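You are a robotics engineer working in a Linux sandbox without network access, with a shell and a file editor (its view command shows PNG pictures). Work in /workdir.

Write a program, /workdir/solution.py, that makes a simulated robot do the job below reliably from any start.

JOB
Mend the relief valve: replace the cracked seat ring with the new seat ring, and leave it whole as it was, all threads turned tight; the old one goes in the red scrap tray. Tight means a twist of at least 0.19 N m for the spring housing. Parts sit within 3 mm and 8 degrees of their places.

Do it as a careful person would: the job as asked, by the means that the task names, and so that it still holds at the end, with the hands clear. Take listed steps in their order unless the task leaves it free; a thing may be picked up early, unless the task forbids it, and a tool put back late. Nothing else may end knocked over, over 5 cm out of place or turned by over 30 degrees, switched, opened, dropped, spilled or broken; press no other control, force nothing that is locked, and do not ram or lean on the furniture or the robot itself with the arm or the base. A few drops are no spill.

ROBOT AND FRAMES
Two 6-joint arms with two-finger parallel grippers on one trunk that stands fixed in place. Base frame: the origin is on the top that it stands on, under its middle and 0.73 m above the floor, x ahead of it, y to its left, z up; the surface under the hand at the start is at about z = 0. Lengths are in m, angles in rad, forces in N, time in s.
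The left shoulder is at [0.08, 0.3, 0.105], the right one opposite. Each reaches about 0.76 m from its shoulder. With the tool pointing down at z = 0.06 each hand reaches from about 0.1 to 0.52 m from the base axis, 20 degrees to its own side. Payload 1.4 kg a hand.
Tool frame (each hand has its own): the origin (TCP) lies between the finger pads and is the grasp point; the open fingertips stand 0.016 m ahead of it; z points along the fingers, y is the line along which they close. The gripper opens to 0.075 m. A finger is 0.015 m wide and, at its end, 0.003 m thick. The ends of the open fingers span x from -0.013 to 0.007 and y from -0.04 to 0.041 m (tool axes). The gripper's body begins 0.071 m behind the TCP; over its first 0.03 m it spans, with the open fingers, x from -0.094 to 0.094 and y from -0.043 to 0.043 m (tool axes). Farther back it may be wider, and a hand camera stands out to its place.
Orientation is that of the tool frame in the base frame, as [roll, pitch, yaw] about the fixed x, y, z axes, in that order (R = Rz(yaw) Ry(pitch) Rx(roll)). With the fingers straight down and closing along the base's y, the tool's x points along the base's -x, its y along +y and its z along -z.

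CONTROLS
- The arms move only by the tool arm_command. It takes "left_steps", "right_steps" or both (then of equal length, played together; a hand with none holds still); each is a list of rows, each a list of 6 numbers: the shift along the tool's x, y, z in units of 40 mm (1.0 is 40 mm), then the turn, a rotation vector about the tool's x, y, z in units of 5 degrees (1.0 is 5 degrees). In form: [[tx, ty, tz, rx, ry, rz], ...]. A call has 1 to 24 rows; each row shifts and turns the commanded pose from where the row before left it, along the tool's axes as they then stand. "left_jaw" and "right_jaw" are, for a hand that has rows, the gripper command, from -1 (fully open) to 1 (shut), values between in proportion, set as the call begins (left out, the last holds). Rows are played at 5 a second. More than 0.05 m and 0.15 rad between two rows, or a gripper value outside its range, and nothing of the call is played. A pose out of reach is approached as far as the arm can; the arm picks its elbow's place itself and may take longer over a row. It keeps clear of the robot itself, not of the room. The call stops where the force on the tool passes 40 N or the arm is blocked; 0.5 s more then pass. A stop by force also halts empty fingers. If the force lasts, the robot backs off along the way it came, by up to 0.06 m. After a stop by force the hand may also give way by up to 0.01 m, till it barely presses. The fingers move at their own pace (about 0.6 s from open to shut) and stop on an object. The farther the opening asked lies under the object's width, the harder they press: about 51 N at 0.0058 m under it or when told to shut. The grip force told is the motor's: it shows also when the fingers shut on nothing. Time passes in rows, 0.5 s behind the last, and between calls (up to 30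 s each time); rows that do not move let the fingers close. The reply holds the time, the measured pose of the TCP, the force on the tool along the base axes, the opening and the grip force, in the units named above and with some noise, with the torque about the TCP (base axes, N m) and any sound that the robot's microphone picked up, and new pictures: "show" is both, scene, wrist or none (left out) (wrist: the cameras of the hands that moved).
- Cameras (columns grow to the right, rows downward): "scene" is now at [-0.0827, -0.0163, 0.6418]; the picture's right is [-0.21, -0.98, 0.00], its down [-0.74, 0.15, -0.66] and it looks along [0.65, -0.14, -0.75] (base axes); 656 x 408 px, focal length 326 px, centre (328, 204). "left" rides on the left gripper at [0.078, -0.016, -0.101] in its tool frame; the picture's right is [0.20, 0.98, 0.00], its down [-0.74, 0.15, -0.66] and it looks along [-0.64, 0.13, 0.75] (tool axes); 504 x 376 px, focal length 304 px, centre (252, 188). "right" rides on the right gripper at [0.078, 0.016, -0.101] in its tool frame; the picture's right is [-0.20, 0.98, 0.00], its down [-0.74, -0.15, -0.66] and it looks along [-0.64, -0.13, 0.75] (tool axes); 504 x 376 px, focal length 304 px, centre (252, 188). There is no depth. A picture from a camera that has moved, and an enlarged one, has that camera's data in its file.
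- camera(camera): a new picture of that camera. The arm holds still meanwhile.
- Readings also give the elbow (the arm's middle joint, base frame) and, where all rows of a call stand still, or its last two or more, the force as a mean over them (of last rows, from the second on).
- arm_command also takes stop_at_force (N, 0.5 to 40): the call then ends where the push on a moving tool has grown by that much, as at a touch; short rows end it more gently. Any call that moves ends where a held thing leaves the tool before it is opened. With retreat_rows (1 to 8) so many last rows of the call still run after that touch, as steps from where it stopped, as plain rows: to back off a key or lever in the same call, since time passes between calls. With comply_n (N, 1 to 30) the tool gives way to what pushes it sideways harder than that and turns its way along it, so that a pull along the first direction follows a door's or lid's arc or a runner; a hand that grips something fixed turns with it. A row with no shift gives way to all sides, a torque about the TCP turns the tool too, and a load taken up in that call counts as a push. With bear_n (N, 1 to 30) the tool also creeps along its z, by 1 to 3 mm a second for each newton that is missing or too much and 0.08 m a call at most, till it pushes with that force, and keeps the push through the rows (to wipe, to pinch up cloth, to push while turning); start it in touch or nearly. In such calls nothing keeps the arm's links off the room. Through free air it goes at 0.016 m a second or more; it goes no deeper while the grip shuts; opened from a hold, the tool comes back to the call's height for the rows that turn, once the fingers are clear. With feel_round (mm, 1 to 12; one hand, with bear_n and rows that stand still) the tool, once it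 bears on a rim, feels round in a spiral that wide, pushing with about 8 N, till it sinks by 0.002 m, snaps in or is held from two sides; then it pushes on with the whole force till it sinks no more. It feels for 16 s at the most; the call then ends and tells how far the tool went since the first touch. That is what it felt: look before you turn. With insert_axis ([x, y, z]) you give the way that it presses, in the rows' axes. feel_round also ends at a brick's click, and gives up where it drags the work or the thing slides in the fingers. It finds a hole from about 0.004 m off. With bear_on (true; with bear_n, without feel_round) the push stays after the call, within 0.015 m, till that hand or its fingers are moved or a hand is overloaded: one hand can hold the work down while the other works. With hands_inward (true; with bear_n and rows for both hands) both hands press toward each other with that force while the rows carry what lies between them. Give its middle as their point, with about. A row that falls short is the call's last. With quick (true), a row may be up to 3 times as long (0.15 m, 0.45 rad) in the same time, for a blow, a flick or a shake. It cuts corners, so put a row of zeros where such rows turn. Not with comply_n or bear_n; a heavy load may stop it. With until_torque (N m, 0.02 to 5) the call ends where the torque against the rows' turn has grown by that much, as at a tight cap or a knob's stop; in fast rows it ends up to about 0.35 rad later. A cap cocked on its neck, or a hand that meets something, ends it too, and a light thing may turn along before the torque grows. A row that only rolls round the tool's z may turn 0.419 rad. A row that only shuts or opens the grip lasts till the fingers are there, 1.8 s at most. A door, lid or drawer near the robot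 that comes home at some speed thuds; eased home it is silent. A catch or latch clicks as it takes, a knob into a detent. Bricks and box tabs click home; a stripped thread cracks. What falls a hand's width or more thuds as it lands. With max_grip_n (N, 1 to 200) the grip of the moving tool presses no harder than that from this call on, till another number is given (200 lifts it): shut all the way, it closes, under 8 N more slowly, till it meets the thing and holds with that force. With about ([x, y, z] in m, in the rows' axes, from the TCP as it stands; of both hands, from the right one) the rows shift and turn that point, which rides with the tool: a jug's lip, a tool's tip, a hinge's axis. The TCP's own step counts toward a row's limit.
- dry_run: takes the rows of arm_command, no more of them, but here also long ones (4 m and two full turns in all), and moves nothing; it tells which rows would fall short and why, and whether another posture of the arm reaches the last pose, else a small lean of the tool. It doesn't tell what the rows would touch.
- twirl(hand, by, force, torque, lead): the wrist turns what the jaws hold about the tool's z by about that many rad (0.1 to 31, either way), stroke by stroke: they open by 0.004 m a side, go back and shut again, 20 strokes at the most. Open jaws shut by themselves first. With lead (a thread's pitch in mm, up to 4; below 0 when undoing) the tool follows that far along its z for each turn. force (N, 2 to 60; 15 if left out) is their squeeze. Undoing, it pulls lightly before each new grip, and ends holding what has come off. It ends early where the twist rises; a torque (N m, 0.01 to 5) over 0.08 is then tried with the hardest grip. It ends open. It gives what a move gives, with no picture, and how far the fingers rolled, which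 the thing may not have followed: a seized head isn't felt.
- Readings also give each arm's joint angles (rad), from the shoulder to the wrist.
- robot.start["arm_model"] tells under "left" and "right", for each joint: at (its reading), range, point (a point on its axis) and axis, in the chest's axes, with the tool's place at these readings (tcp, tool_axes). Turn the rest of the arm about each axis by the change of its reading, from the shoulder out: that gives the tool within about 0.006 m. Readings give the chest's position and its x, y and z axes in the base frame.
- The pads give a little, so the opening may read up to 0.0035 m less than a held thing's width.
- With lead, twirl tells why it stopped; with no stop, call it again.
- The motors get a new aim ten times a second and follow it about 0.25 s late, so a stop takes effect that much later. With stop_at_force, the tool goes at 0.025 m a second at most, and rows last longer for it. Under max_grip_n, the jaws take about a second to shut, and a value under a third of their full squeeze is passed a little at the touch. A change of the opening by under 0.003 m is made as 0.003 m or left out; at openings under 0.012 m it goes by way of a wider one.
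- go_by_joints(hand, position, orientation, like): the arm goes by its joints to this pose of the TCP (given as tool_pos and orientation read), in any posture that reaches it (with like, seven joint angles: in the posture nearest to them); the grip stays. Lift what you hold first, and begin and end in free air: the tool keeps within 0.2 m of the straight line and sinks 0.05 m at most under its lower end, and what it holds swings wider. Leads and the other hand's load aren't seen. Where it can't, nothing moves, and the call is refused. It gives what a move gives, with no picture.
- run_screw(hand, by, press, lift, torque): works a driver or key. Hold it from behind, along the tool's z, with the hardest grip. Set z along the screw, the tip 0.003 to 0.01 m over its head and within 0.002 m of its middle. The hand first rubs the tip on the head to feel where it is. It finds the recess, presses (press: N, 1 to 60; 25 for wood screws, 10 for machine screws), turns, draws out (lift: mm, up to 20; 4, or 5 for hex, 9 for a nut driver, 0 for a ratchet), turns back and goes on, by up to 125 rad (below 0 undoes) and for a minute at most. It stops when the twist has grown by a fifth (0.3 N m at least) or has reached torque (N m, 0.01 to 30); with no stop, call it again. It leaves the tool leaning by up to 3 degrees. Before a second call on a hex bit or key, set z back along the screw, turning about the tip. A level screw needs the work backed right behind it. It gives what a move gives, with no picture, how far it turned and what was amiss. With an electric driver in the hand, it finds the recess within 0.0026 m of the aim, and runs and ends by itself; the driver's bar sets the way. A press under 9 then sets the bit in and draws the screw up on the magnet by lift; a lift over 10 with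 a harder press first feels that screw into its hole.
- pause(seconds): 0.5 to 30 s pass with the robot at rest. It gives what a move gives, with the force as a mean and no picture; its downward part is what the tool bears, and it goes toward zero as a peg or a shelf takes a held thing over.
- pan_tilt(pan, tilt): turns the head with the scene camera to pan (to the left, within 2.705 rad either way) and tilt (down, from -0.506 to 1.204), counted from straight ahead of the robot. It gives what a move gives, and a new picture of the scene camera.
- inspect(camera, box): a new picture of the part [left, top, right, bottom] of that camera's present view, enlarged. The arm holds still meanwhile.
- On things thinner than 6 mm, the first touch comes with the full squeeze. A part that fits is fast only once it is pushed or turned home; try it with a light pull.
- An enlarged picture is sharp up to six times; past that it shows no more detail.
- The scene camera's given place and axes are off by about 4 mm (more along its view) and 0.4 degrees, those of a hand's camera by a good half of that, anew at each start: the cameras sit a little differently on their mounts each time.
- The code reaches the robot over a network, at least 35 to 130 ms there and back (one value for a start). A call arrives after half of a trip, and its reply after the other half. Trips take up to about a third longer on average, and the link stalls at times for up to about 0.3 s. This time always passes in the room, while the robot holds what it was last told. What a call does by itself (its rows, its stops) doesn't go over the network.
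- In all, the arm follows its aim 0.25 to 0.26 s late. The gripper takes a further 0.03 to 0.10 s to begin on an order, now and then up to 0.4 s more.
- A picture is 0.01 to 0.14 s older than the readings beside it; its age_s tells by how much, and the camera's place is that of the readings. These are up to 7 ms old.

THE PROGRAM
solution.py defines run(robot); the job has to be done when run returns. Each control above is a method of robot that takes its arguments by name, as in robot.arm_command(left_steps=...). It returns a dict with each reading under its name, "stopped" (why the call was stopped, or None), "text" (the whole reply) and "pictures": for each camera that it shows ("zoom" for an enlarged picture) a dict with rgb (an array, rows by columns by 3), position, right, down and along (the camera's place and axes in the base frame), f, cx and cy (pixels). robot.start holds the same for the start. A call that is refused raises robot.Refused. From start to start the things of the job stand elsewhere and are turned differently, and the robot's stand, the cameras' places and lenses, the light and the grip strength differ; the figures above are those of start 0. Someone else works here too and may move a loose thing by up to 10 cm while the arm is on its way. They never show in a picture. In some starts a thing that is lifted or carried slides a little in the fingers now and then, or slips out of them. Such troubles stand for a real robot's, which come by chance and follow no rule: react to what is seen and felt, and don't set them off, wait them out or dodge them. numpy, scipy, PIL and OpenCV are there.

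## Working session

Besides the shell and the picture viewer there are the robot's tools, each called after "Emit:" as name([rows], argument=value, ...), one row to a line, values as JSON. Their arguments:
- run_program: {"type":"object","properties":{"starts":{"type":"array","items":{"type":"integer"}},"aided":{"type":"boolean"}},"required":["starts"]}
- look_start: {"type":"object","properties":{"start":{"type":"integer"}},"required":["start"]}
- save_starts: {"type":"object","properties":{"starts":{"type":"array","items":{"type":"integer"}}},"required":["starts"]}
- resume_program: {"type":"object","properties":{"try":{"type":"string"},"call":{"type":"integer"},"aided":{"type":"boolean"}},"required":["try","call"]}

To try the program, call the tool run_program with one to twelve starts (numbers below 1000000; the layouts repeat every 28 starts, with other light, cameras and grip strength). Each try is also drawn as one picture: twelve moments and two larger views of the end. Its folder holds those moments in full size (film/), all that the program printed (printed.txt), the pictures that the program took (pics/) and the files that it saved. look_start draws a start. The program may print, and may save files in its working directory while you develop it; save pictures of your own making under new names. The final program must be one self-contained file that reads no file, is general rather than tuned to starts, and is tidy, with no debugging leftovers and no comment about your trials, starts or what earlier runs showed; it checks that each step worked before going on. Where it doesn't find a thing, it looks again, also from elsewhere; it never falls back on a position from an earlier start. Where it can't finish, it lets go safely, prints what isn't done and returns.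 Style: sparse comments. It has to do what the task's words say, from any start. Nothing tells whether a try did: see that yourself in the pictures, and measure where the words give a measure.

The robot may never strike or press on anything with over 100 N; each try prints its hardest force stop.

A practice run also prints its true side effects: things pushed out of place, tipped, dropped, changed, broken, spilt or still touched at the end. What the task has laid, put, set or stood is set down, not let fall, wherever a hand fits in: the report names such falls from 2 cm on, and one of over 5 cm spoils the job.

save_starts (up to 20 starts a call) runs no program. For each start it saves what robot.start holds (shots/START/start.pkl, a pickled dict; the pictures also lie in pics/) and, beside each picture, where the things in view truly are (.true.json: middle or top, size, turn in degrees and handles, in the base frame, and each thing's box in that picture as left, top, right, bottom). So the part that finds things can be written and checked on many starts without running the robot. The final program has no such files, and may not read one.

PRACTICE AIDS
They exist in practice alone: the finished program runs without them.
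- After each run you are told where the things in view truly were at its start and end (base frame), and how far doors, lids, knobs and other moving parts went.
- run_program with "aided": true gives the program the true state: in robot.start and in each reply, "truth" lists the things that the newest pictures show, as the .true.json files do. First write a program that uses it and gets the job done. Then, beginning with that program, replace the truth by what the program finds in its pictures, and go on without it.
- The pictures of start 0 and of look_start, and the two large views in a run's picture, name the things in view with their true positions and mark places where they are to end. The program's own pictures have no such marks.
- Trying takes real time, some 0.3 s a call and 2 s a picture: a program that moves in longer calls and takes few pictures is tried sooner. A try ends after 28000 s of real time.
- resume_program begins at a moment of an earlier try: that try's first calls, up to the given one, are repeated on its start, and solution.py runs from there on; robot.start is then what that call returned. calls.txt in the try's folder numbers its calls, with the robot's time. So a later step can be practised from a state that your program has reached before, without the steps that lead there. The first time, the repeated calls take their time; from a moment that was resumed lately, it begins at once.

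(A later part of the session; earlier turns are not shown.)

```bash
cd /workdir && cat job.py
```

```text
from vision import *

# z: its foot on the valve; colour: shows `patch` above its foot; at: the tool's point that goes `hold` above its foot
Part = namedtuple("Part", "name shape z height colour patch at hold lean opening width play force weight")
CASE = Part("spring housing", HOUSING, THREAD_START, 0.093, "brass", 0.06,
            (-0.002, 0, 0), 0.08, 0.45, 0.075, 0.044, 0.0025, 35, 3.0)
POPPET = Part("poppet and spring", STACK, SEAT_TOP, 0.063, "black", 0.052,
              (-0.002, 0, 0.0056), 0.0042, 0.6, 0.05, 0.027, 0.0012, 18, 1.0)
OLD = Part("cracked seat ring", OLD_RING, SEAT, 0.012, "brown", 0.009,
           (0, 0, 0.012), 0.0078, 0.3, 0.042, 0.0241, 0.0018, 18, 0.0)
NEW = OLD._replace(name="new seat ring", shape=NEW_RING, colour="pale")
PITCH = 0.0015 / (2 * np.pi)
SNUG, TIGHT = 0.2, 0.55
# Down over the poppet's tip, its disc and the thread: the foot's height, the drop to it and how true the aim has to be
HOUSING_STAGES = (0.124, 0.016, 0.0018), (0.076, 0.017, 0.0012), (THREAD_START + 0.001, 0.013, 0.0009)


class Slipped(Trouble):
    pass


def grasp(part, foot, heading, lean):
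    return tool(foot + part.hold * UP, heading, lean, part.at)


def backed(T, by):
    return T @ frame([0, 0, -by])


def fallen(part):
    if part is CASE:
        return part._replace(shape=TOPPLED, at=(-0.002, 0, 0.004), hold=0.074, opening=0.06, force=50)
    return part._replace(shape=part.shape.either_way(part.height), hold=part.height / 2)


def tipped(part, middle, yaw, rise=0.0, gap=0.0):
    """Pose of a part with its middle over a place, and its axis rising from the table by an angle."""
    R = rot(yaw * UP) @ rot([0, np.pi / 2 - rise, 0])
    return frame([*(middle[:2] - part.height / 2 * R[:2, 2]), gap + part.width / 2 * np.cos(rise)], R)


def coloured(view, part, pose):
    """Whether the part's colour shows where it should; for the poppet, that of the button on top of its spring."""
    patch = around(pose, 0.01, part.patch - 0.002, part.patch + 0.002)
    pixels = np.clip(view.project(patch), 0, view.size - 1).astype(int)
    return getattr(Bench(view), part.colour)[pixels[:, 1], pixels[:, 0]].mean() > 0.3


def best_fit(view, shape, poses, spread):
    return max((fit(view, shape, pose, spread)[:2] for pose in poses), key=lambda found: found[1])


def hand_spheres(hand, T, opening):
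    finger = np.array([[0, 1.5, 11, 4], [-3, 4, 0, 8], [-9, 8, -22, 16], [-12, 13, -50, 26]]) / 1000
    finger[:, 1] += opening / 2
    body = [[0, 0, -105, 43], [-60, 0, -105, 36], *product((-75, 75), (-25, 25), [-86], [25])]
    wrist = [[0, 0, -170, 45], [-83, 0, -166, 50], [-44, 0, -240, 45]]
    spheres = np.vstack([finger * [1, -1, 1, 1], finger, np.array(body + wrist) / 1000, [*hand.camera[:3, 3], 0.025]])
    return apply(T, spheres[:, :3]), spheres[:, 3]


def lowest(hand, T):
    centres, radii = hand_spheres(hand, T, 0)
    return (centres[:, 2] - radii).min()


class Repair:
    def __init__(self, robot):
        self.robot = robot
        self.hands = [Hand(robot, "left"), Hand(robot, "right")]
        self.fitted, self.parked, self.ring, self.handled = [OLD, POPPET, CASE], None, None, set()
        self.foot, self.thread, self.label, self.recess = SHOULDER, 5.05 * 2 * np.pi, 0.0, 0.0

    # Seeing

    def corrected(self, view):
        view.pose = view.pose @ frame([0, 0, self.recess])
        return view

    def scene(self, points=None):
        return self.corrected(take(self.robot, "scene", self.lens, points))

    def turn_head(self, pan, tilt):
        self.lens = self.corrected(View(self.robot.pan_tilt(pan=pan, tilt=tilt)["pictures"]["scene"]))

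    def at_valve(self, z):
        return self.valve[:3, 3] + z * UP

    @property
    def valve_top(self):
        return max([SEAT + 0.005] + [part.z + part.height for part in self.fitted])

    def gazes(self):
        """Directions for the head, and the same again with the hands lifted aside."""
        directions = (0.1, 0.95), (0.5, 0.9), (-0.4, 0.9), (0.1, 0.6)
        yield from directions
        for hand in self.hands:
            aside = hand.reachable(turned(raised(hand.pose, 0.05), 0.25 * np.sign(hand.base[1]), hand.base))
            self.go(hand, raised(hand.pose, 0.03), aside)
        yield from directions

    def find_valve(self):
        """Finds the valve; its size in the picture tells how far the head's camera is off along its view."""
        for self.gaze in self.gazes():
            self.turn_head(*self.gaze)
            for spot in Bench(self.lens).housings(SHOULDER):
                spot = raised(spot, -SHOULDER)
                view = self.scene(around(spot, 0.095, 0, 0.13))
                guesses = [spot @ frame([0, 0, 0], rot(yaw * UP)) for yaw in np.arange(4) * np.pi / 4]
                pose, support = best_fit(view, CLOSED, guesses, loose(0.008, 0, 0.25))
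                if support > 0.7:
                    self.recess = -pose[2, 3] / view.pose[2, 2]
                    self.valve = nudged(pose, self.recess * view.pose[:3, 2])
                    off = np.abs((Bench.PLACES - self.valve[:2, 3]) @ pose[:2, :2])
                    self.plate = (off < PLATE_HALF[:2]).all(-1)
                    self.bare_plate = self.plate & (off > [0.026, 0.045]).any(-1)
                    self.main, self.helper = sorted(self.hands, key=lambda hand: norm(hand.base - pose[:2, 3]))
                    return
        raise Trouble("the valve is not in sight")

    def cameras(self):
        """The head's camera, then the main hand's from several places, then the head's turned aside."""
        yield self.scene
        hand = self.main
        for swing in (0, -0.6, 0.6, -1.2):
            bearing = hand.bearing(self.at_valve(0)) - swing * np.sign(hand.base[1])
            goal = tool([*hand.base + 0.23 * toward(bearing), 0.17], bearing, 0.15)
            if self.room(hand, goal) > 0.01:
                self.travel(hand, goal, jaw=0.075)
                yield hand.look
        self.stand_by(hand)
        for pan in (-0.6, 0.6):
            self.turn_head(self.gaze[0] + pan, 1.1)
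            yield self.scene

    def spots(self, bench, part):
        """Where a view suggests that the part stands, and where it may lie on its side."""
        if part is CASE:
            return bench.housings(0), bench.labels()
        if part is POPPET:
            return bench.springs(), ()
        colour, valve = getattr(bench, part.colour), shape_blocker(BOSS.topped(OLD_RING, SEAT), self.valve)
        on_plate, on_table = ([spot for spot in spots if not valve(apply(spot, [0.009 * UP]), bench.view.eye)]
                              for spots in (bench.rings(colour, ~colour, PLATE, self.plate),
                                            bench.rings(colour, bench.mat)))
        return (on_plate + on_table, on_table) if part.name in self.handled else (on_table, ())

    def find(self, part, cameras):
        """Where the part stands or lies, or None."""
        for camera in cameras:
            standing, lying = self.spots(Bench(camera()), part)
            for spot in standing:
                view = camera(around(spot, 0.035, 0, part.height))
                pose, support, _ = fit(view, part.shape, spot, loose([0.004, 0.004, 0.001]))
                if support > 0.62 and coloured(view, part, pose):
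                    return frame([*pose[:2, 3], spot[2, 3]])
            for spot in lying:
                guesses = [tipped(part, spot[:3, 3], yaw) for yaw in np.arange(12) * np.pi / 6]
                view = camera(around(spot, 0.025 + part.height / 2, 0, part.width))
                spread = loose(part.width * np.array([0.18, 0.18, 0.11]), 0.1, 0.2)
                pose, support = best_fit(view, fallen(part).shape, guesses, spread)
                if support > 0.68 and coloured(view, part, pose):
                    return pose

    def survey(self, part=None, pose=None):
        """Maps how far each place is from things on the table, leaving out one that is to be picked up."""
        self.turn_head(*self.gaze)
        bench = Bench(self.lens)
        free = bench.flat(bench.mat, 0) > 0.5
        if part:
            cells, behind = np.pad(Bench.PLACES.reshape(-1, 2), ((0, 0), (0, 1))), shape_blocker(part.shape, pose)
            covered = behind(cells, bench.view.eye) | behind(cells, pose[:3, 3] + UP)
            free |= distance_transform_edt(~covered.reshape(free.shape)) * Bench.CELL < 0.008
        on_plate = part is not None and pose[2, 3] == PLATE
        free[self.plate] = (bench.flat(bench.brass, PLATE)[self.plate] < 0.5) & on_plate
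        free = cv2.morphologyEx(free.astype(np.uint8), cv2.MORPH_CLOSE, np.ones((3, 3)))
        sheets = cv2.morphologyEx((bench.flat(bench.pale, 0) > 0.5).astype(np.uint8), cv2.MORPH_OPEN, np.ones((14, 14)))
        ahead = Bench.PLACES[..., 0] > self.valve[0, 3] + 0.05
        layers = [(free | self.bare_plate | (bench.flat(bench.mat, z) > 0.5), z + 0.014) for z in (0.012, 0.026)]
        self.gaps = [(distance_transform_edt(layer) * Bench.CELL, top)
                     for layer, top in ((free, 0.012), *layers, (~ahead | (sheets == 0), 0.2))]

    def stacked(self):
        return [shape_blocker(part.shape, frame(self.at_valve(part.z))) for part in self.fitted]

    def blockers(self):
        """What may hide the valve's body from a camera."""
        return self.stacked() + [shape_blocker(hand.part.shape, hand.carried) for hand in self.hands if hand.part]

    def screens(self, part):
        """What may hide a part on the table from a camera."""
        parked = [] if self.parked is None or part.name == CASE.name else [shape_blocker(HOUSING, self.parked)]
        return [shape_blocker(BOSS, self.valve), *self.stacked(), *parked]

    def sight_boss(self, hand):
        hand.sight(hand.look(around(self.valve, 0.05, 0.01, 0.085)), BOSS, self.valve, self.blockers())

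    def see_held(self, hand, shift=0.002, tilt=0.04):
        """Finds how the part lies between the fingers, also if it has slid or swung."""
        pose, part, axes = hand.carried, hand.part, np.kron(np.eye(2), hand.pose[:3, :3])
        view = hand.look(around(pose, 0.03, -0.02, part.height + 0.005))
        blockers = hand.fingers() + (self.screens(part) if pose[2, 3] < 0.04 else [])
        seen, support, _ = fit(view, part.shape, pose, axes * [shift, 0.0005, shift, 0.008, tilt, 0.008], blockers)
        if support < 0.7:
            spread = axes * [0.005, 0.001, 0.007, 0.01, 0.15, 0.01]
            slid, better, _ = fit(view, part.shape, raised(pose, -0.008), spread, blockers)
            if better > support + 0.12:
                seen, support = slid, better
        if support > 0.5:
            hand.held = inv(hand.pose) @ seen
        print("held", hand.held[:3, 3] * 1000, "axis", hand.held[:3, 2], "op %.1f" % (hand.opening * 1000))  #D
        return support

    def see_seated(self, hand, part):
        """How far the part is off its place on the valve; None if it is not there, or not whole."""
        place = frame(self.at_valve(part.z))
        view = hand.look(around(self.valve, 0.05, 0.01, part.z + part.height))
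        hand.sight(view, BOSS, self.valve, [*self.blockers(), shape_blocker(part.shape, place)])
        seen, support, _ = fit(view, part.shape, place, loose(0.002, 0.05), hand.fingers())
        print("seated", twist(place, seen) * 1000, coloured(view, part, seen))  #D
        if support > 0.45 and coloured(view, part, seen):
            return twist(place, seen)

    # Planning and moving

    def room(self, hand, T, opening=0.075, skip=(), sinking=0.0):
        """Least distance between the hand at a pose and anything else, also with the other hand sinking past it."""
        centres, radii = hand_spheres(hand, T, opening)
        cells = np.clip((centres[:, :2] - Bench.CORNER) / Bench.CELL, 0, np.array(self.plate.shape) - 1).astype(int)
        columns = [(gap[cells[:, 0], cells[:, 1]], top) for gap, top in self.gaps]
        posts = [((0, 0), 0.05, 0.15), ((-0.1, 0), 0.05, 0.6)]
        for base in (other.base for other in self.hands):
            posts += [(base, 0.06, 0.3), (base + [0, 0.07], 0.04, 0.06), (base - [0, 0.07], 0.04, 0.06)]
        if "valve" not in skip:
            posts.append((self.valve[:2, 3], 0.024, self.valve_top))
        if self.parked is not None and CASE.name not in skip:
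            posts.append((self.parked[:2, 3], 0.024, CASE.height))
        columns += [(np.maximum(norm(centres[:, :2] - at, axis=1) - radius, 0), top) for at, radius, top in posts]
        other = self.hands[hand is self.hands[0]]
        beside, sizes = hand_spheres(other, other.pose, other.opening)
        apart = centres[:, None] - beside
        apart[..., 2] -= np.clip(apart[..., 2], -sinking, 0)
        return min(*((np.hypot(gap, np.maximum(centres[:, 2] - top, 0)) - radii).min() for gap, top in columns),
                   (norm(apart, axis=-1) - sizes - radii[:, None]).min() - 0.03,
                   (centres[8:, 2] - radii[8:]).min())

    def merit(self, hand, poses, **room):
        """How far a run of poses keeps from joint limits and obstacles: 1 will do, 3 is ample."""
        merit, q = 3, None
        for T in poses:
            q, margin = hand.solve(T, q)
            merit = min(merit, margin / 0.05, margin / 0.005, self.room(hand, T, **room) / 0.008)
            if merit < -1.6:
                break
        return merit

    def choose(self, hand, point, lean, poses, leans=(0,), turn=0.0, drawback=lambda T: 0.0, **room):
        """The best heading and lean for a set of poses at a point, and their merit."""
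        best = (-np.inf,)
        for change, swing in product(leans, np.linspace(-1.6, 1.6, 17)):
            heading = hand.bearing(point) + swing
            run = poses(heading, lean + change)
            cost = 0.25 * abs(swing - turn) + abs(change) + drawback(run[0])
            if 3 - cost >= best[0]:
                merit = self.merit(hand, run, **room)
                best = max(best, (merit - cost, merit, heading, lean + change))
        print("choose", point, "swing %.2f lean %.2f merit %.1f" % (best[2] - hand.bearing(point), best[3], best[1]))  #D
        return best[2], best[3], best[1]

    def free_places(self, hand, near):
        """Places to set a part down, out of the way of the valve, the arms and the new ring, with their scores."""
        places = Bench.PLACES[::5, ::5].reshape(-1, 2)
        gap = np.minimum(self.gaps[0][0][::5, ::5].ravel(), 0.07)
        centre = self.valve[:2, 3]
        keep_off = [(centre + 0.13 * (other.base - centre) / norm(other.base - centre), 0.085) for other in self.hands]
        for at, distance in keep_off + [(centre, 0.14)] + ([] if self.ring is None else [(self.ring[:2, 3], 0.12)]):
            gap = np.minimum(gap, norm(places - at, axis=1) - distance + 0.07)
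        reach = norm(places - hand.base, axis=1)
        score = gap - 0.1 * norm(places - near[:2], axis=1) - np.abs(reach - np.clip(reach, 0.27, 0.42))
        for _ in range(6):
            i = score.argmax()
< truncated lines 282-590 >
...and.q)[0]
            q[1] += (gap + extra) / hand.point_slopes(hand.held[:3, 3])[2, 1]
            self.go(hand, hand.forward(q)[0], step=0.006)
            if hand.adrift:
                hand.set_aim()
            self.centre(hand, aim, gap, within, observe)
            misses = []
            for lower in (hand.sink, hand.stir):
                lower(hand.held[:3, 3], hand.carried[2, 3] - foot[2] + 0.005)
                self.check(hand)
                observe(hand)
                misses.append(hand.carried[:3, 3] - foot)
                print("down", 0.003 * (len(misses) - 1), misses[-1] * 1000)  #D
                if misses[-1][2] < 0.002:
                    return
            aside = misses[0] * [1, 1, 0]
            aim = aim - aside * min(0.4 + 0.0006 / norm(aside), 0.002 / norm(aside))
        raise Trouble(f"the {hand.part.name} does not go into its place")

    # The spring housing

    def on_housing(self, foot, heading):
        return grasp(CASE, self.at_valve(foot), heading, self.lean)

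    def plan_strokes(self):
        """Finds the lean and the range of headings over which the main hand can turn the housing."""
        hand = self.main

        def poses(heading, lean):
            return [grasp(CASE, self.at_valve(z), heading, lean) for z in (SHOULDER, 0.15)]
        self.middle, self.lean, _ = self.choose(hand, self.at_valve(0), CASE.lean, poses, (0, 0.1, 0.2), skip=["valve"])
        self.sweep = []
        for way in (-1, 1):
            heading, q = self.middle, None
            for _ in range(32):
                T = self.on_housing(THREAD_START, heading + way * 0.05)
                q, margin = hand.solve(T, q)
                if margin < 0.09 or self.room(hand, T, skip=["valve"]) < 0.01:
                    break
                heading += way * 0.05
            self.sweep.append(heading)

    def swing(self, hand, heading, rise=0.0, turn=0.13, **options):
        """Swings the hand round the valve's axis; tells whether the twist stopped it."""
        shares = np.linspace(0, 1, int(abs(heading - self.heading) / turn) + 2)[1:]
        goals = [self.on_housing(self.foot + rise * s, self.heading + (heading - self.heading) * s) for s in shares]
        hand.move(*goals, turn=1.0, **options)
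        stopped, axis = hand.reply["stopped"] or "", hand.pose[:3, 1]
        if stopped and "torque" not in stopped and "left the tool" not in stopped:
            raise Trouble(f"the {hand.name} arm was stopped: {stopped}")
        self.heading = self.middle + (np.arctan2(-axis[0], axis[1]) - self.middle + np.pi) % (2 * np.pi) - np.pi
        return "torque" in stopped

    def take_hold(self, hand, heading):
        hand.jaws(CASE.opening)
        self.swing(hand, heading)
        hand.settle(self.on_housing(self.foot, heading), 0.002)

    def foot_after(self, turn):
        return np.clip(self.foot + PITCH * turn, SHOULDER, THREAD_START)

    def stroke(self, hand, start, end, force, **options):
        """One turn of the housing along its thread; tells whether the twist stopped it."""
        self.take_hold(hand, start)
        hand.jaws(0, force)
        if abs(hand.opening - CASE.width) > 0.004:
            raise Trouble("the fingers miss the spring housing")
        resisted = self.swing(hand, end, self.foot_after(end - start) - self.foot, **options)
        self.foot = self.foot_after(self.heading - start)
        print("stroke %.2f -> %.2f (%.2f)" % (start, self.heading, end), "Mz", hand.reply[hand.name + "_moment"][2], "op %.1f" % (hand.opening * 1000))  #D
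        return resisted

    def reach_housing(self, hand):
        self.heading = self.middle
        goal = self.on_housing(self.foot, self.middle)
        self.travel(hand, backed(goal, 0.05), jaw=CASE.opening)
        hand.sight(hand.look(around(self.valve, 0.08, 0, 0.14)), BODY.topped(HOUSING, self.foot), self.valve)
        self.go(hand, goal)

    def unscrew(self, hand):
        low, high = self.sweep
        self.reach_housing(hand)
        while self.thread > 0.1:
            self.stroke(hand, low, min(high, low + self.thread), CASE.force)
            self.thread -= min(high - low, self.thread)
        self.take_hold(hand, self.middle)
        self.grip(hand, CASE, frame(self.at_valve(self.foot)))
        if self.lift(hand):
            return True
        self.thread = high - low if self.foot <= THREAD_START else 0.0
        return False

    def laid(self, hand, place):
        """The tool pose that brings the held part's foot and axis to those of a place, with the least roll."""
        axes = hand.carried[:3, :3]
        return frame(place[:3, 3], rot(np.cross(axes[:, 2], place[:3, 2])) @ axes) @ inv(hand.held)

    def upright(self, hand, foot):
        return self.laid(hand, frame(foot))

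    def set_down(self, hand):
        """Stands the held part on a free place of the table, and tells where."""
        part = hand.part

        def poses(heading, lean):
            return [grasp(part, spot + z * UP, heading, lean) for z in (0, 0.13)]
        options = []
        for spot, score in self.free_places(hand, self.at_valve(0)):
            heading, _, merit = self.choose(hand, spot, hand.lean, poses)
            options.append((score + 0.015 * merit, spot, heading))
        _, spot, heading = max(options, key=lambda option: option[0])
        self.travel(hand, grasp(part, spot + 0.03 * UP, heading, hand.lean))
        self.see_held(hand)
        self.go(hand, self.upright(hand, spot + 0.008 * UP), step=0.008)
        self.touch_down(hand, self.upright(hand, spot))
        place = frame(hand.carried[:3, 3] * [1, 1, 0])
        self.release(hand)
        return place

    def draw_off(self, hand):
        """Raises the housing along the valve's axis till it is clear of the poppet's tip."""
        for foot in (0.085, 0.115, 0.15):
            if foot > hand.carried[2, 3]:
                self.go(hand, self.upright(hand, self.at_valve(foot)), step=0.008)
        self.see_held(hand)
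        if hand.carried[2, 3] < 0.146:
            self.go(hand, hand.reachable(self.upright(hand, self.at_valve(0.152))), step=0.008)

    def park_housing(self, hand):
        if norm(hand.carried[:2, 3] - self.valve[:2, 3]) < 0.02:
            self.draw_off(hand)
        place = self.set_down(hand)
        view = hand.look(around(place, 0.04, 0, 0.1))
        self.parked, support, _ = fit(view, HOUSING, place, loose(0.003), hand.fingers())
        if support < 0.55:
            raise Slipped("the spring housing does not stand where it was set down")
        self.stand_by(hand)

    def watch_housing(self, hand):
        """Finds the held housing with the helper's camera, measured from the valve."""
        watcher, pose = self.helper, hand.carried
        watcher.sight(watcher.look(around(self.valve, 0.065, 0, 0.06)), BOSS, self.valve, self.blockers())
        view = watcher.look(around(pose, 0.026, -0.003, 0.064))
        for spread in (loose([0.002, 0.002, 0.004], 0.015), loose(0.006, 0.06)):
            seen, support, _ = fit(view, HOUSING, pose, spread, hand.fingers() + watcher.fingers())
            print("housing at", (seen[:3, 3] - self.at_valve(0)) * 1000, seen[:2, 2] * 1000)  #D
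            if support > 0.65:
                hand.held = inv(hand.pose) @ seen
                return

    def hold_over_valve(self, hand, heading):
        above = self.on_housing(0.16, heading)
        self.go(hand, hand.reachable(raised(above, max(0.16 - apply(above, hand.held[:3, 3])[2], 0))))
        self.see_held(hand)

    def label_error(self, hand):
        """How far the held housing has to turn to face as it did at first."""
        seen = label(hand.look(around(hand.carried, 0.03, 0.02, 0.06)), hand.carried)
        return np.radians(max(range(-90, 90), key=lambda degrees: (np.roll(seen, degrees, 1) * self.label).sum()))

    def put_housing_on(self, hand):
        watcher = self.helper

        def poses(heading, lean):
            return [tool(self.at_valve(0.08), heading, lean, (-0.106, 0, 0.118))]
        self.go(hand, hand.reachable(raised(hand.pose, self.clear_height(hand) - hand.pose[2, 3])))
        self.see_held(hand)
        self.hold_over_valve(hand, self.middle)
        print("label %.0f" % np.degrees(self.label_error(hand)))  #D
        self.hold_over_valve(hand, self.middle + np.clip(self.label_error(hand), -0.7, 0.7))
        print("label now %.0f" % np.degrees(self.label_error(hand)))  #D
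        heading, lean, _ = self.choose(watcher, self.at_valve(0), 0.6, poses, (0, 0.1, -0.1), sinking=0.17)
        self.travel(watcher, poses(heading, lean)[0], jaw=0.075)
        self.watch_housing(hand)
        for foot, gap, within in HOUSING_STAGES:
            self.let_down(hand, self.at_valve(foot), gap, within, self.watch_housing)
        self.release(hand, back=0)
        self.fitted.append(CASE)
        self.foot = THREAD_START
        self.stand_by(watcher)

    def tighten(self, hand):
        """Turns the housing slowly and hard; tells whether it stands up to the full twist twice running."""
        start = self.middle + 0.3
        return all(self.stroke(hand, start, start - 0.6, 45, turn=0.02, until_torque=TIGHT) for _ in range(2))

    def screw_on(self):
        hand, (low, high) = self.main, self.sweep
        self.reach_housing(hand)
        for _ in range(int(6 * 2 * np.pi / (high - low)) + 2):
            if self.stroke(hand, high, low, 15, until_torque=SNUG) and self.tighten(hand):
                break
        else:
            raise Trouble("the spring housing does not come tight")
        hand.jaws(CASE.opening)
        self.go(hand, backed(hand.pose, 0.06))
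        self.stand_by(hand)
        view = self.scene(around(self.valve, 0.095, 0, 0.15))
        body = fit(view, BODY, self.valve, loose(0.001))[0]
        seen, support, _ = fit(view, HOUSING, raised(body, SHOULDER + 0.002), loose([0, 0, 0.003]))
        print("final foot %.1f" % ((seen[2, 3] - body[2, 3]) * 1000))  #D
        if support > 0.6 and seen[2, 3] - body[2, 3] > SHOULDER + 0.003:
            raise Trouble("the spring housing has stuck before it was home")

    # The inner parts

    def hold_poppet(self, hand):
        self.go(hand, raised(hand.pose, 0.03), step=0.008)
        self.confirm(hand)
        self.stand_by(hand, hand.lean)

    def ring_in_tray(self):
        bench = Bench(self.scene())
        tray = bench.tray()
        for spot in bench.rings(~bench.red, bench.red, 0.004):
            if tray is not None and (np.abs(apply(inv(tray), spot[:3, 3]))[:2] < [0.06, 0.045]).all():
                return True
        return False

    def find_tray(self):
        for pan in (0, -0.6, 0.6):
            self.turn_head(self.gaze[0] + pan, self.gaze[1])
            tray = Bench(self.lens).tray()
            if tray is not None:
                self.turn_head(*self.gaze)
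                return tray[:3, 3]
        raise Trouble("the red scrap tray is not in sight")

    def scrap(self, hand):
        def poses(heading, lean):
            return [grasp(OLD, self.tray + z * UP, heading, lean) for z in (0.047, 0.072)]
        for _ in range(3):
            heading, lean, _ = self.choose(hand, self.tray, OLD.lean, poses, (0, 0.15, 0.3), opening=OLD.opening)
            self.travel(hand, poses(heading, lean)[1])
            seen = Bench(hand.look()).tray()
            if seen is not None and norm(seen[:3, 3] - self.tray) < 0.02:
                break
            self.stand_by(hand)
            self.tray = self.find_tray()
        else:
            self.travel(hand, poses(heading, lean)[1])
        goal = grasp(OLD, self.tray + 0.004 * UP, heading, lean)
        self.go(hand, raised(goal, 0.012))
        self.touch_down(hand, goal)
        self.release(hand, back=0)
        self.stand_by(hand)
        if not self.ring_in_tray() and self.find(OLD, [self.scene]) is not None:
            self.tray = self.find_tray()
            raise Slipped("the cracked seat ring lies beside the tray")
        print("in tray", self.ring_in_tray())  #D

    def watch_seat(self, hand):
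        self.sight_boss(hand)
        self.see_held(hand, 0.001, 0.02)

    def seat(self, hand):
        """Sets the held part on the valve's axis, and sees that it stays there."""
        part, foot = hand.part, self.at_valve(hand.part.z)

        def poses(heading, lean):
            return [grasp(part, foot + z * UP, heading, lean) for z in (0.03, 0.005)]
        heading, lean, _ = self.choose(hand, foot, hand.lean, poses, opening=0.05, skip=["valve"])
        self.travel(hand, poses(heading, lean)[0])
        self.see_held(hand)
        self.sight_boss(hand)
        self.let_down(hand, foot, 0.0085, 0.0008, self.watch_seat)
        self.release(hand)
        miss = self.see_seated(hand, part)
        if miss is None or norm(miss[:3]) > 0.003 or norm(miss[3:]) > 0.14:
            raise Slipped(f"the {part.name} does not sit right")
        self.fitted.append(part)
        self.stand_by(hand)

    # The job

    def remove_housing(self):
        self.transfer(self.main, CASE, self.park_housing)

    def remove_poppet(self):
        self.transfer(self.helper, POPPET, self.hold_poppet)

    def scrap_old_ring(self):
        self.tray = self.find_tray()
        self.transfer(self.main, OLD, self.scrap, self.ring_in_tray)

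    def fit_new_ring(self):
        self.transfer(self.main, NEW, self.seat)

    def fit_poppet(self):
        self.transfer(self.helper, POPPET, self.seat)

    def fit_housing(self):
        self.transfer(self.main, CASE, self.put_housing_on, lambda: CASE in self.fitted and self.foot == THREAD_START)

    def give_up(self):
        """Sets down what the hands hold, and takes them clear."""
        for hand in (self.main, self.helper):
            with suppress(Trouble, self.robot.Refused):
                if hand.part:
                    self.set_down(hand)
            with suppress(Trouble, self.robot.Refused):
                hand.part, hand.load = None, 0.0
                hand.rest()
                hand.jaws(0.075)
                self.stand_by(hand)


STEPS = ((Repair.prepare, "find the valve"),
         (Repair.remove_housing, "take the spring housing off"),
         (Repair.remove_poppet, "lift the poppet and spring out"),
         (Repair.scrap_old_ring, "put the cracked seat ring in the scrap tray"),
         (Repair.fit_new_ring, "fit the new seat ring"),
         (Repair.fit_poppet, "put the poppet and spring back"),
         (Repair.fit_housing, "put the spring housing back"),
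         (Repair.screw_on, "turn the spring housing tight"))


def run(robot):
    repair = Repair(robot)
    for done, (step, _) in enumerate(STEPS):
        try:
            step(repair)
        except (Trouble, robot.Refused, np.linalg.LinAlgError) as trouble:
            if done:
                repair.give_up()
            print(f"Stopped: {trouble}. Not done: {'; '.join(text for _, text in STEPS[done:])}.")
            return
    print("The relief valve is mended.")
```

```bash
cd /workdir && sed -n 280,595p job.py
```

```text
        for _ in range(6):
            i = score.argmax()
            yield np.r_[places[i], 0], score[i]
            score = np.where(norm(places - places[i], axis=1) < 0.04, -np.inf, score)

    def check(self, hand):
        """Looks into a stop or a change of the grip; tells whether the last move ran to its end."""
        stopped = hand.reply["stopped"]
        if stopped and not (hand.part and "left the tool" in stopped):
            raise Trouble(f"the {hand.name} arm was stopped: {stopped}")
        if hand.part and (stopped or not hand.holds()):
            hand.jaws(0, hand.part.force)
            self.confirm(hand)
        return not stopped

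    def confirm(self, hand):
        """Sees that the part is still held. The poppet has to be held by its disc, or it falls from the spring."""
        part, before = hand.part, hand.held
        if hand.opening > part.width - 0.006:
            support = self.see_held(hand)
            if part is not POPPET or support > 0.65 and hand.holds() and norm(twist(before, hand.held)[:3]) < 0.005:
                return
        hand.held = before
        raise Slipped(f"the {part.name} slipped out of the fingers")

    def go(self, hand, *goals, **options):
        for goal in goals:
            for _ in range(3):
                hand.move(goal, **options)
                if self.check(hand):
                    break

    def clear_height(self, hand):
        return max(self.valve_top, 0.11) + 0.03 + (max(hand.part.hold - 0.005, 0) if hand.part else 0)

    def travel(self, hand, goal, **options):
        rises = [(T, self.clear_height(hand) - 0.014 - lowest(hand, T)) for T in (hand.pose, goal)]
        self.go(hand, *(hand.reachable(raised(T, rise)) for T, rise in rises if rise > 0.01), goal, **options)
        if hand.adrift:
            hand.set_aim()

    def stand_by(self, hand, lean=0.45):
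        outward = np.sign(hand.base[1])
        bearing = outward * max(outward * hand.bearing(self.at_valve(0)) + 0.95, 0)
        self.travel(hand, tool([*hand.base + 0.3 * toward(bearing), self.clear_height(hand)], bearing, lean))

    def prepare(self):
        self.find_valve()
        for hand in self.hands:
            if not hand.find_fingers():
                self.stand_by(hand, 0.2)
                hand.find_fingers()
            self.stand_by(hand)
        self.survey()
        self.ring = self.find(NEW, [self.scene])
        self.calibrate(self.helper, (0.0, 0.4))
        self.stand_by(self.helper)
        self.calibrate(self.main, (-0.7, 0.7, 0.0))
        self.plan_strokes()

    def calibrate(self, hand, turns):
        def poses(heading, lean):
            return [tool(self.at_valve(0.02), heading, lean, (-0.05, 0, 0.19))]
        seen = 0
        for turn in (*turns, -0.4, 1.0):
            heading, lean, _ = self.choose(hand, self.at_valve(0), 0.35, poses, (0, -0.2, 0.2, 0.35), turn)
            self.travel(hand, poses(heading, lean)[0])
            view = hand.look(around(self.valve, 0.085, 0, 0.11))
            if hand.sight(view, CLOSED, self.valve):
                seen, self.label = seen + 1, self.label + label(view, raised(self.valve, SHOULDER))
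            if seen == len(turns):
                return
        if not seen:
            raise Trouble(f"the {hand.name} camera does not find the valve")

    # Taking and letting go

    def grip(self, hand, part, pose):
        hand.rest()
        hand.jaws(0, part.force)
        hand.part, hand.held = part, inv(hand.pose) @ pose
        hand.held[1, 3] = 0
        self.handled.add(part.name)

    def lift(self, hand):
        """Lifts the gripped part a little; if it does not come along as it was taken, it is let go where it lay."""
        self.see_held(hand, 0.001, 0.03)
        aside, _, ahead = apply(hand.held, hand.part.hold * UP) - hand.part.at
        if hand.holds() and max(abs(aside), ahead) < 0.005:
            start, taken, lay = hand.pose, hand.held, hand.carried
            hand.load = hand.part.weight
            if not hand.move(hand.reachable(raised(start, 0.014)), step=0.003) or not hand.holds():
                hand.jaws(0, hand.part.force)
            self.see_held(hand)
            risen, slid = hand.carried[2, 3] - lay[2, 3], twist(taken, hand.held)
            print("lift", "risen %.1f" % (risen * 1000), "slid", slid * 1000, "op %.1f" % (hand.opening * 1000))  #D
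            steady = norm(slid[:3]) < 0.003 + 0.1 * hand.part.hold and norm(slid[3:]) < 0.15
            if hand.holds() and risen > 0.004 and steady:
                return True
            if hand.opening > 0.015:
                hand.move(raised(hand.pose, -risen if hand.holds() else start[2, 3] - hand.pose[2, 3]), step=0.003)
        self.release(hand)
        return False

    def release(self, hand, back=0.045):
        opening, hand.part, hand.load = hand.part.opening, None, 0.0
        hand.rest()
        hand.jaws(opening)
        if back:
            self.go(hand, backed(hand.pose, back), step=0.012)

    def touch_down(self, hand, goal, farther=0.0):
        """Lowers the hand from just over the goal till what it holds is borne."""
        for depth in np.arange(0.007, 0.014 + farther, 0.006):
            self.go(hand, raised(goal, -depth), step=0.004)
            if hand.pose[2, 3] > goal[2, 3] - depth + 0.0035:
                break

    def close_in(self, hand, part, pose, goal):
        """Takes a part off the table, steering by the hand's camera; tells whether it came up."""
        self.travel(hand, backed(goal, 0.07), jaw=part.opening)
        for stage, doubt in enumerate((0.004, 0.002, 0.0015)):
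            view = hand.look(around(pose, 0.025 + 3 * doubt, 0, part.height))
            spread = loose(doubt, 8 * doubt, 15 * doubt) if pose[2, 2] < 0.5 else loose([doubt, doubt, 0.0015])
            seen, support, knowledge = fit(view, part.shape, pose, spread, hand.fingers() + self.screens(part))
            if stage and knowledge is None:
                seen = pose
            elif support < (0.38 if stage else 0.5):
                self.go(hand, backed(hand.pose, 0.02 * stage))
                return False
            pose, goal = seen, seen @ inv(pose) @ goal
            if stage < 2:
                self.go(hand, backed(goal, 0.028 * (1 - stage)), step=0.01)
        hand.inch(part.at, apply(goal, part.at), 0.0006 + 0.01 * part.hold)
        self.grip(hand, part, pose)
        return self.lift(hand)

    def pick_up(self, hand, part, turn):
        pose = self.find(part, self.cameras())
        if pose is None:
            raise Trouble(f"the {part.name} cannot be found")
        self.stand_by(hand)
        self.survey(part, pose)
        if pose[2, 2] < 0.5:
            self.stand_up(part, pose)
            return False
        if part is CASE:
            self.parked = pose

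        def poses(heading, lean):
            T = grasp(part, pose[:3, 3], heading, lean)
            return [T, backed(T, 0.028), backed(T, 0.07), raised(T, 0.05 + part.hold)]

        def unseen(T):
            outline = around(pose, part.width / 2, 0, part.height)
            return np.any([screen(outline, (T @ hand.camera)[:3, 3]) for screen in self.screens(part)], 0).mean()
        lean, leans = (self.lean, (0,)) if part is CASE else (part.lean, (0, 0.15, -0.15, 0.3, 0.42))
        heading, lean, _ = self.choose(hand, pose[:3, 3], lean, poses, leans, turn, unseen,
                                       opening=part.opening, skip=[part.name])
        return self.close_in(hand, part, pose, poses(heading, lean)[0])

    def tipping_ways(self, part, pose, rise, least):
        """Hands, grips and ways that take a fallen part to a free place and raise its axis by an angle."""
        middle, yaw = apply(pose, part.height / 2 * UP), np.arctan2(pose[1, 2], pose[0, 2])
        flat, options = tipped(part, middle, yaw), []
        hands = [hand for hand in self.hands if not hand.part]
        for slant, hand, side in product((0.68, 0.5) if rise else (0.5, 0.25, 0, -0.35, 0.68), hands, (1, -1)):
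            goal = pose @ inv(flat) @ tool(apply(flat, part.hold * UP), yaw + np.pi * (side > 0), side * slant, part.at)
            if self.merit(hand, [goal, backed(goal, 0.035), backed(goal, 0.07)], opening=part.opening) > least:
                places = self.free_places(hand, middle if rise else self.at_valve(0))
                for (spot, score), turn in product(places, np.arange(-8, 9) / 3):
                    askew = abs(np.arccos(np.cos(yaw + turn - hand.bearing(spot))) - 2.3)
                    awkward = 0 if rise else askew + 4 * abs(norm(spot[:2] - hand.base) - 0.33)
                    options.append((0.1 * abs(turn) - 40 * score + awkward, hand, goal, spot, turn))
        for _, hand, goal, spot, turn in sorted(options, key=lambda option: option[0]):
            way = [tipped(part, middle + share * (spot - middle), yaw + share * turn, share * rise, 0.04)
                   for share in np.linspace(0, 1, 9)]
            way.append(tipped(part, spot, yaw + turn, rise))
            ends = np.vstack([apply(place, [[0, 0, 0], [0, 0, part.height]]) for place in way[2:]])
            if (norm(ends[:, :2] - self.valve[:2, 3], axis=1).min() > 0.05
                    and self.merit(hand, way[::-1] @ inv(pose) @ goal, opening=part.opening) > least):
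                yield hand, goal, way

    def plan_righting(self, part, pose):
        """A way to stand a fallen part up, or else to lay it so that there is one. A ring tips the last bit itself."""
        full = np.pi / 2 if part.height > part.width else 1.0
        for least, rise in ((1.2, full), (0.3, full), (1.2, 0), (0.3, 0), *product((-0.6, -1.6), (full, 0))):
            for hand, goal, way in islice(self.tipping_ways(part, pose, rise, least), 0, 24, 4):
                if rise or any(self.tipping_ways(part, way[-1], full, max(least, -0.6))):
                    print("righting", least, hand.name, "lean", goal[:3, 2], "to", way[-1][:3, 2:].T)  #D
                    return hand, goal, way
        raise Trouble(f"the {part.name} lies where no hand can take it")

    def stand_up(self, part, pose):
        self.parked = None if part is CASE else self.parked
        hand, goal, way = self.plan_righting(fallen(part), pose)
        with suppress(Slipped):
            if self.close_in(hand, fallen(part), pose, goal):
                for T in way[:-1] @ inv(hand.held):
                    self.go(hand, T, step=0.012)
                    self.see_held(hand)
                for gap in (0.02, 0.008):
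                    self.go(hand, self.laid(hand, raised(way[-1], gap)), step=0.008)
                    self.see_held(hand)
                self.touch_down(hand, self.laid(hand, way[-1]))
        if hand.part:
            self.release(hand)
        self.stand_by(hand)

    def take_from_valve(self, hand, part):
        foot = self.at_valve(part.z)

        def poses(heading, lean):
            T = grasp(part, foot, heading, lean)
            return [T, raised(T, 0.035), backed(T, 0.05)]
        self.survey()
        heading, lean, _ = self.choose(hand, foot, part.lean, poses, (0, 0.15, -0.15), opening=0.05, skip=["valve"])
        goal, _, before = poses(heading, lean)
        self.travel(hand, before, jaw=0.05)
        if part is POPPET and self.see_seated(hand, part) is None:
            self.fitted.remove(part)
            return False
        for stop in (raised(goal, 0.004), goal):
            self.sight_boss(hand)
            self.go(hand, stop)
        hand.inch(part.at, foot + part.hold * UP, 0.0006)
        for _ in range(3):
            self.grip(hand, part, frame(foot))
            if hand.opening < part.width + part.play:
                break
            self.release(hand, back=0)
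            hand.sink(part.at, -0.0018)
        else:
            return False
        if hand.opening < 0.018:
            self.fitted.remove(part)
        self.sight_boss(hand)
        hand.held = inv(hand.pose) @ frame(foot)
        return self.lift(hand)

    def fetch(self, hand, part):
        for turn in (0, 0, -0.8, 0.8, 0, -1.4, 1.4, 0):
            if part not in self.fitted:
                self.stand_by(hand)
                if self.pick_up(hand, part, turn):
                    self.parked = None if part is CASE else self.parked
                    return
            elif self.unscrew(hand) if part is CASE else self.take_from_valve(hand, part):
                self.fitted.remove(part)
                return
        raise Trouble(f"the {part.name} cannot be got hold of")

    def may_be_on_valve(self, part):
        if part is not CASE:
            return part is POPPET or self.find(part, [self.scene]) is None
        guesses = [frame(self.at_valve(z)) for z in (THREAD_START, 0.068, 0.082)]
        view = self.scene(around(self.valve, 0.05, 0.03, 0.19))
        seen, support = best_fit(view, HOUSING, guesses, loose([0.002, 0.002, 0.004], 0.04))
        self.foot = seen[2, 3] if seen[2, 3] > THREAD_START + 0.003 else THREAD_START
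        return support > 0.6

    def put_back(self, hand):
        """Lowers what is left of the poppet's stack in the fingers, onto the rest if that is on the valve."""
        hand.part, miss = POPPET._replace(width=hand.opening), self.at_valve(self.valve_top) - hand.carried[:3, 3]
        with suppress(Slipped):
            if norm(miss[:2]) < 0.02:
                self.touch_down(hand, nudged(hand.pose, miss * [1, 1, 0]), max(-miss[2], 0))
            else:
                self.set_down(hand)

    def transfer(self, hand, part, put, arrived=lambda: False):
        """Puts a part where it belongs; if it is lost on the way, it is sought and taken again."""
        for _ in range(6):
            if hand.part is not part:
                self.fetch(hand, part)
            try:
                return put(hand)
            except Slipped as slip:
                print(slip)
            if hand.part is POPPET and hand.opening > 0.015:
                self.put_back(hand)
            if hand.part:
                self.release(hand, back=0)
            self.fitted.append(part)
            self.go(hand, hand.reachable(raised(hand.pose, 0.025)))
            for arm in (hand, self.helper) if part is CASE else (hand,):
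                self.stand_by(arm)
            if not self.may_be_on_valve(part):
                self.fitted.remove(part)
            if arrived():
                return
        raise Trouble(f"the {part.name} keeps slipping")

    def centre(self, hand, point, gap, within, observe):
        """Brings the held part to where the shoulder alone would lower it by the gap onto a point."""
        for _ in range(4):
            observe(hand)
            at = hand.held[:3, 3]
            slope = hand.point_slopes(at)[:, 1]
            target = point + gap * slope / slope[2]
            print("miss", (hand.carried[:3, 3] - target) * 1000)  #D
            if norm((hand.carried[:3, 3] - target)[:2]) < within:
                break
            hand.inch(at, target, 0.6 * within)
            self.check(hand)

    def let_down(self, hand, foot, gap, within, observe):
        """Lowers the held part's foot to a point of the valve's axis; where it catches, aims to the other side."""
        aim = foot
        for extra in (0, 0.003, 0.003, 0.003, 0.003, 0.003, 0.003):
            q = hand.solve(self.upright(hand, aim), hand.q)[0]
            q[1] += (gap + extra) / hand.point_slopes(hand.held[:3, 3])[2, 1]
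            self.go(hand, hand.forward(q)[0], step=0.006)
            if hand.adrift:
                hand.set_aim()
            self.centre(hand, aim, gap, within, observe)
```

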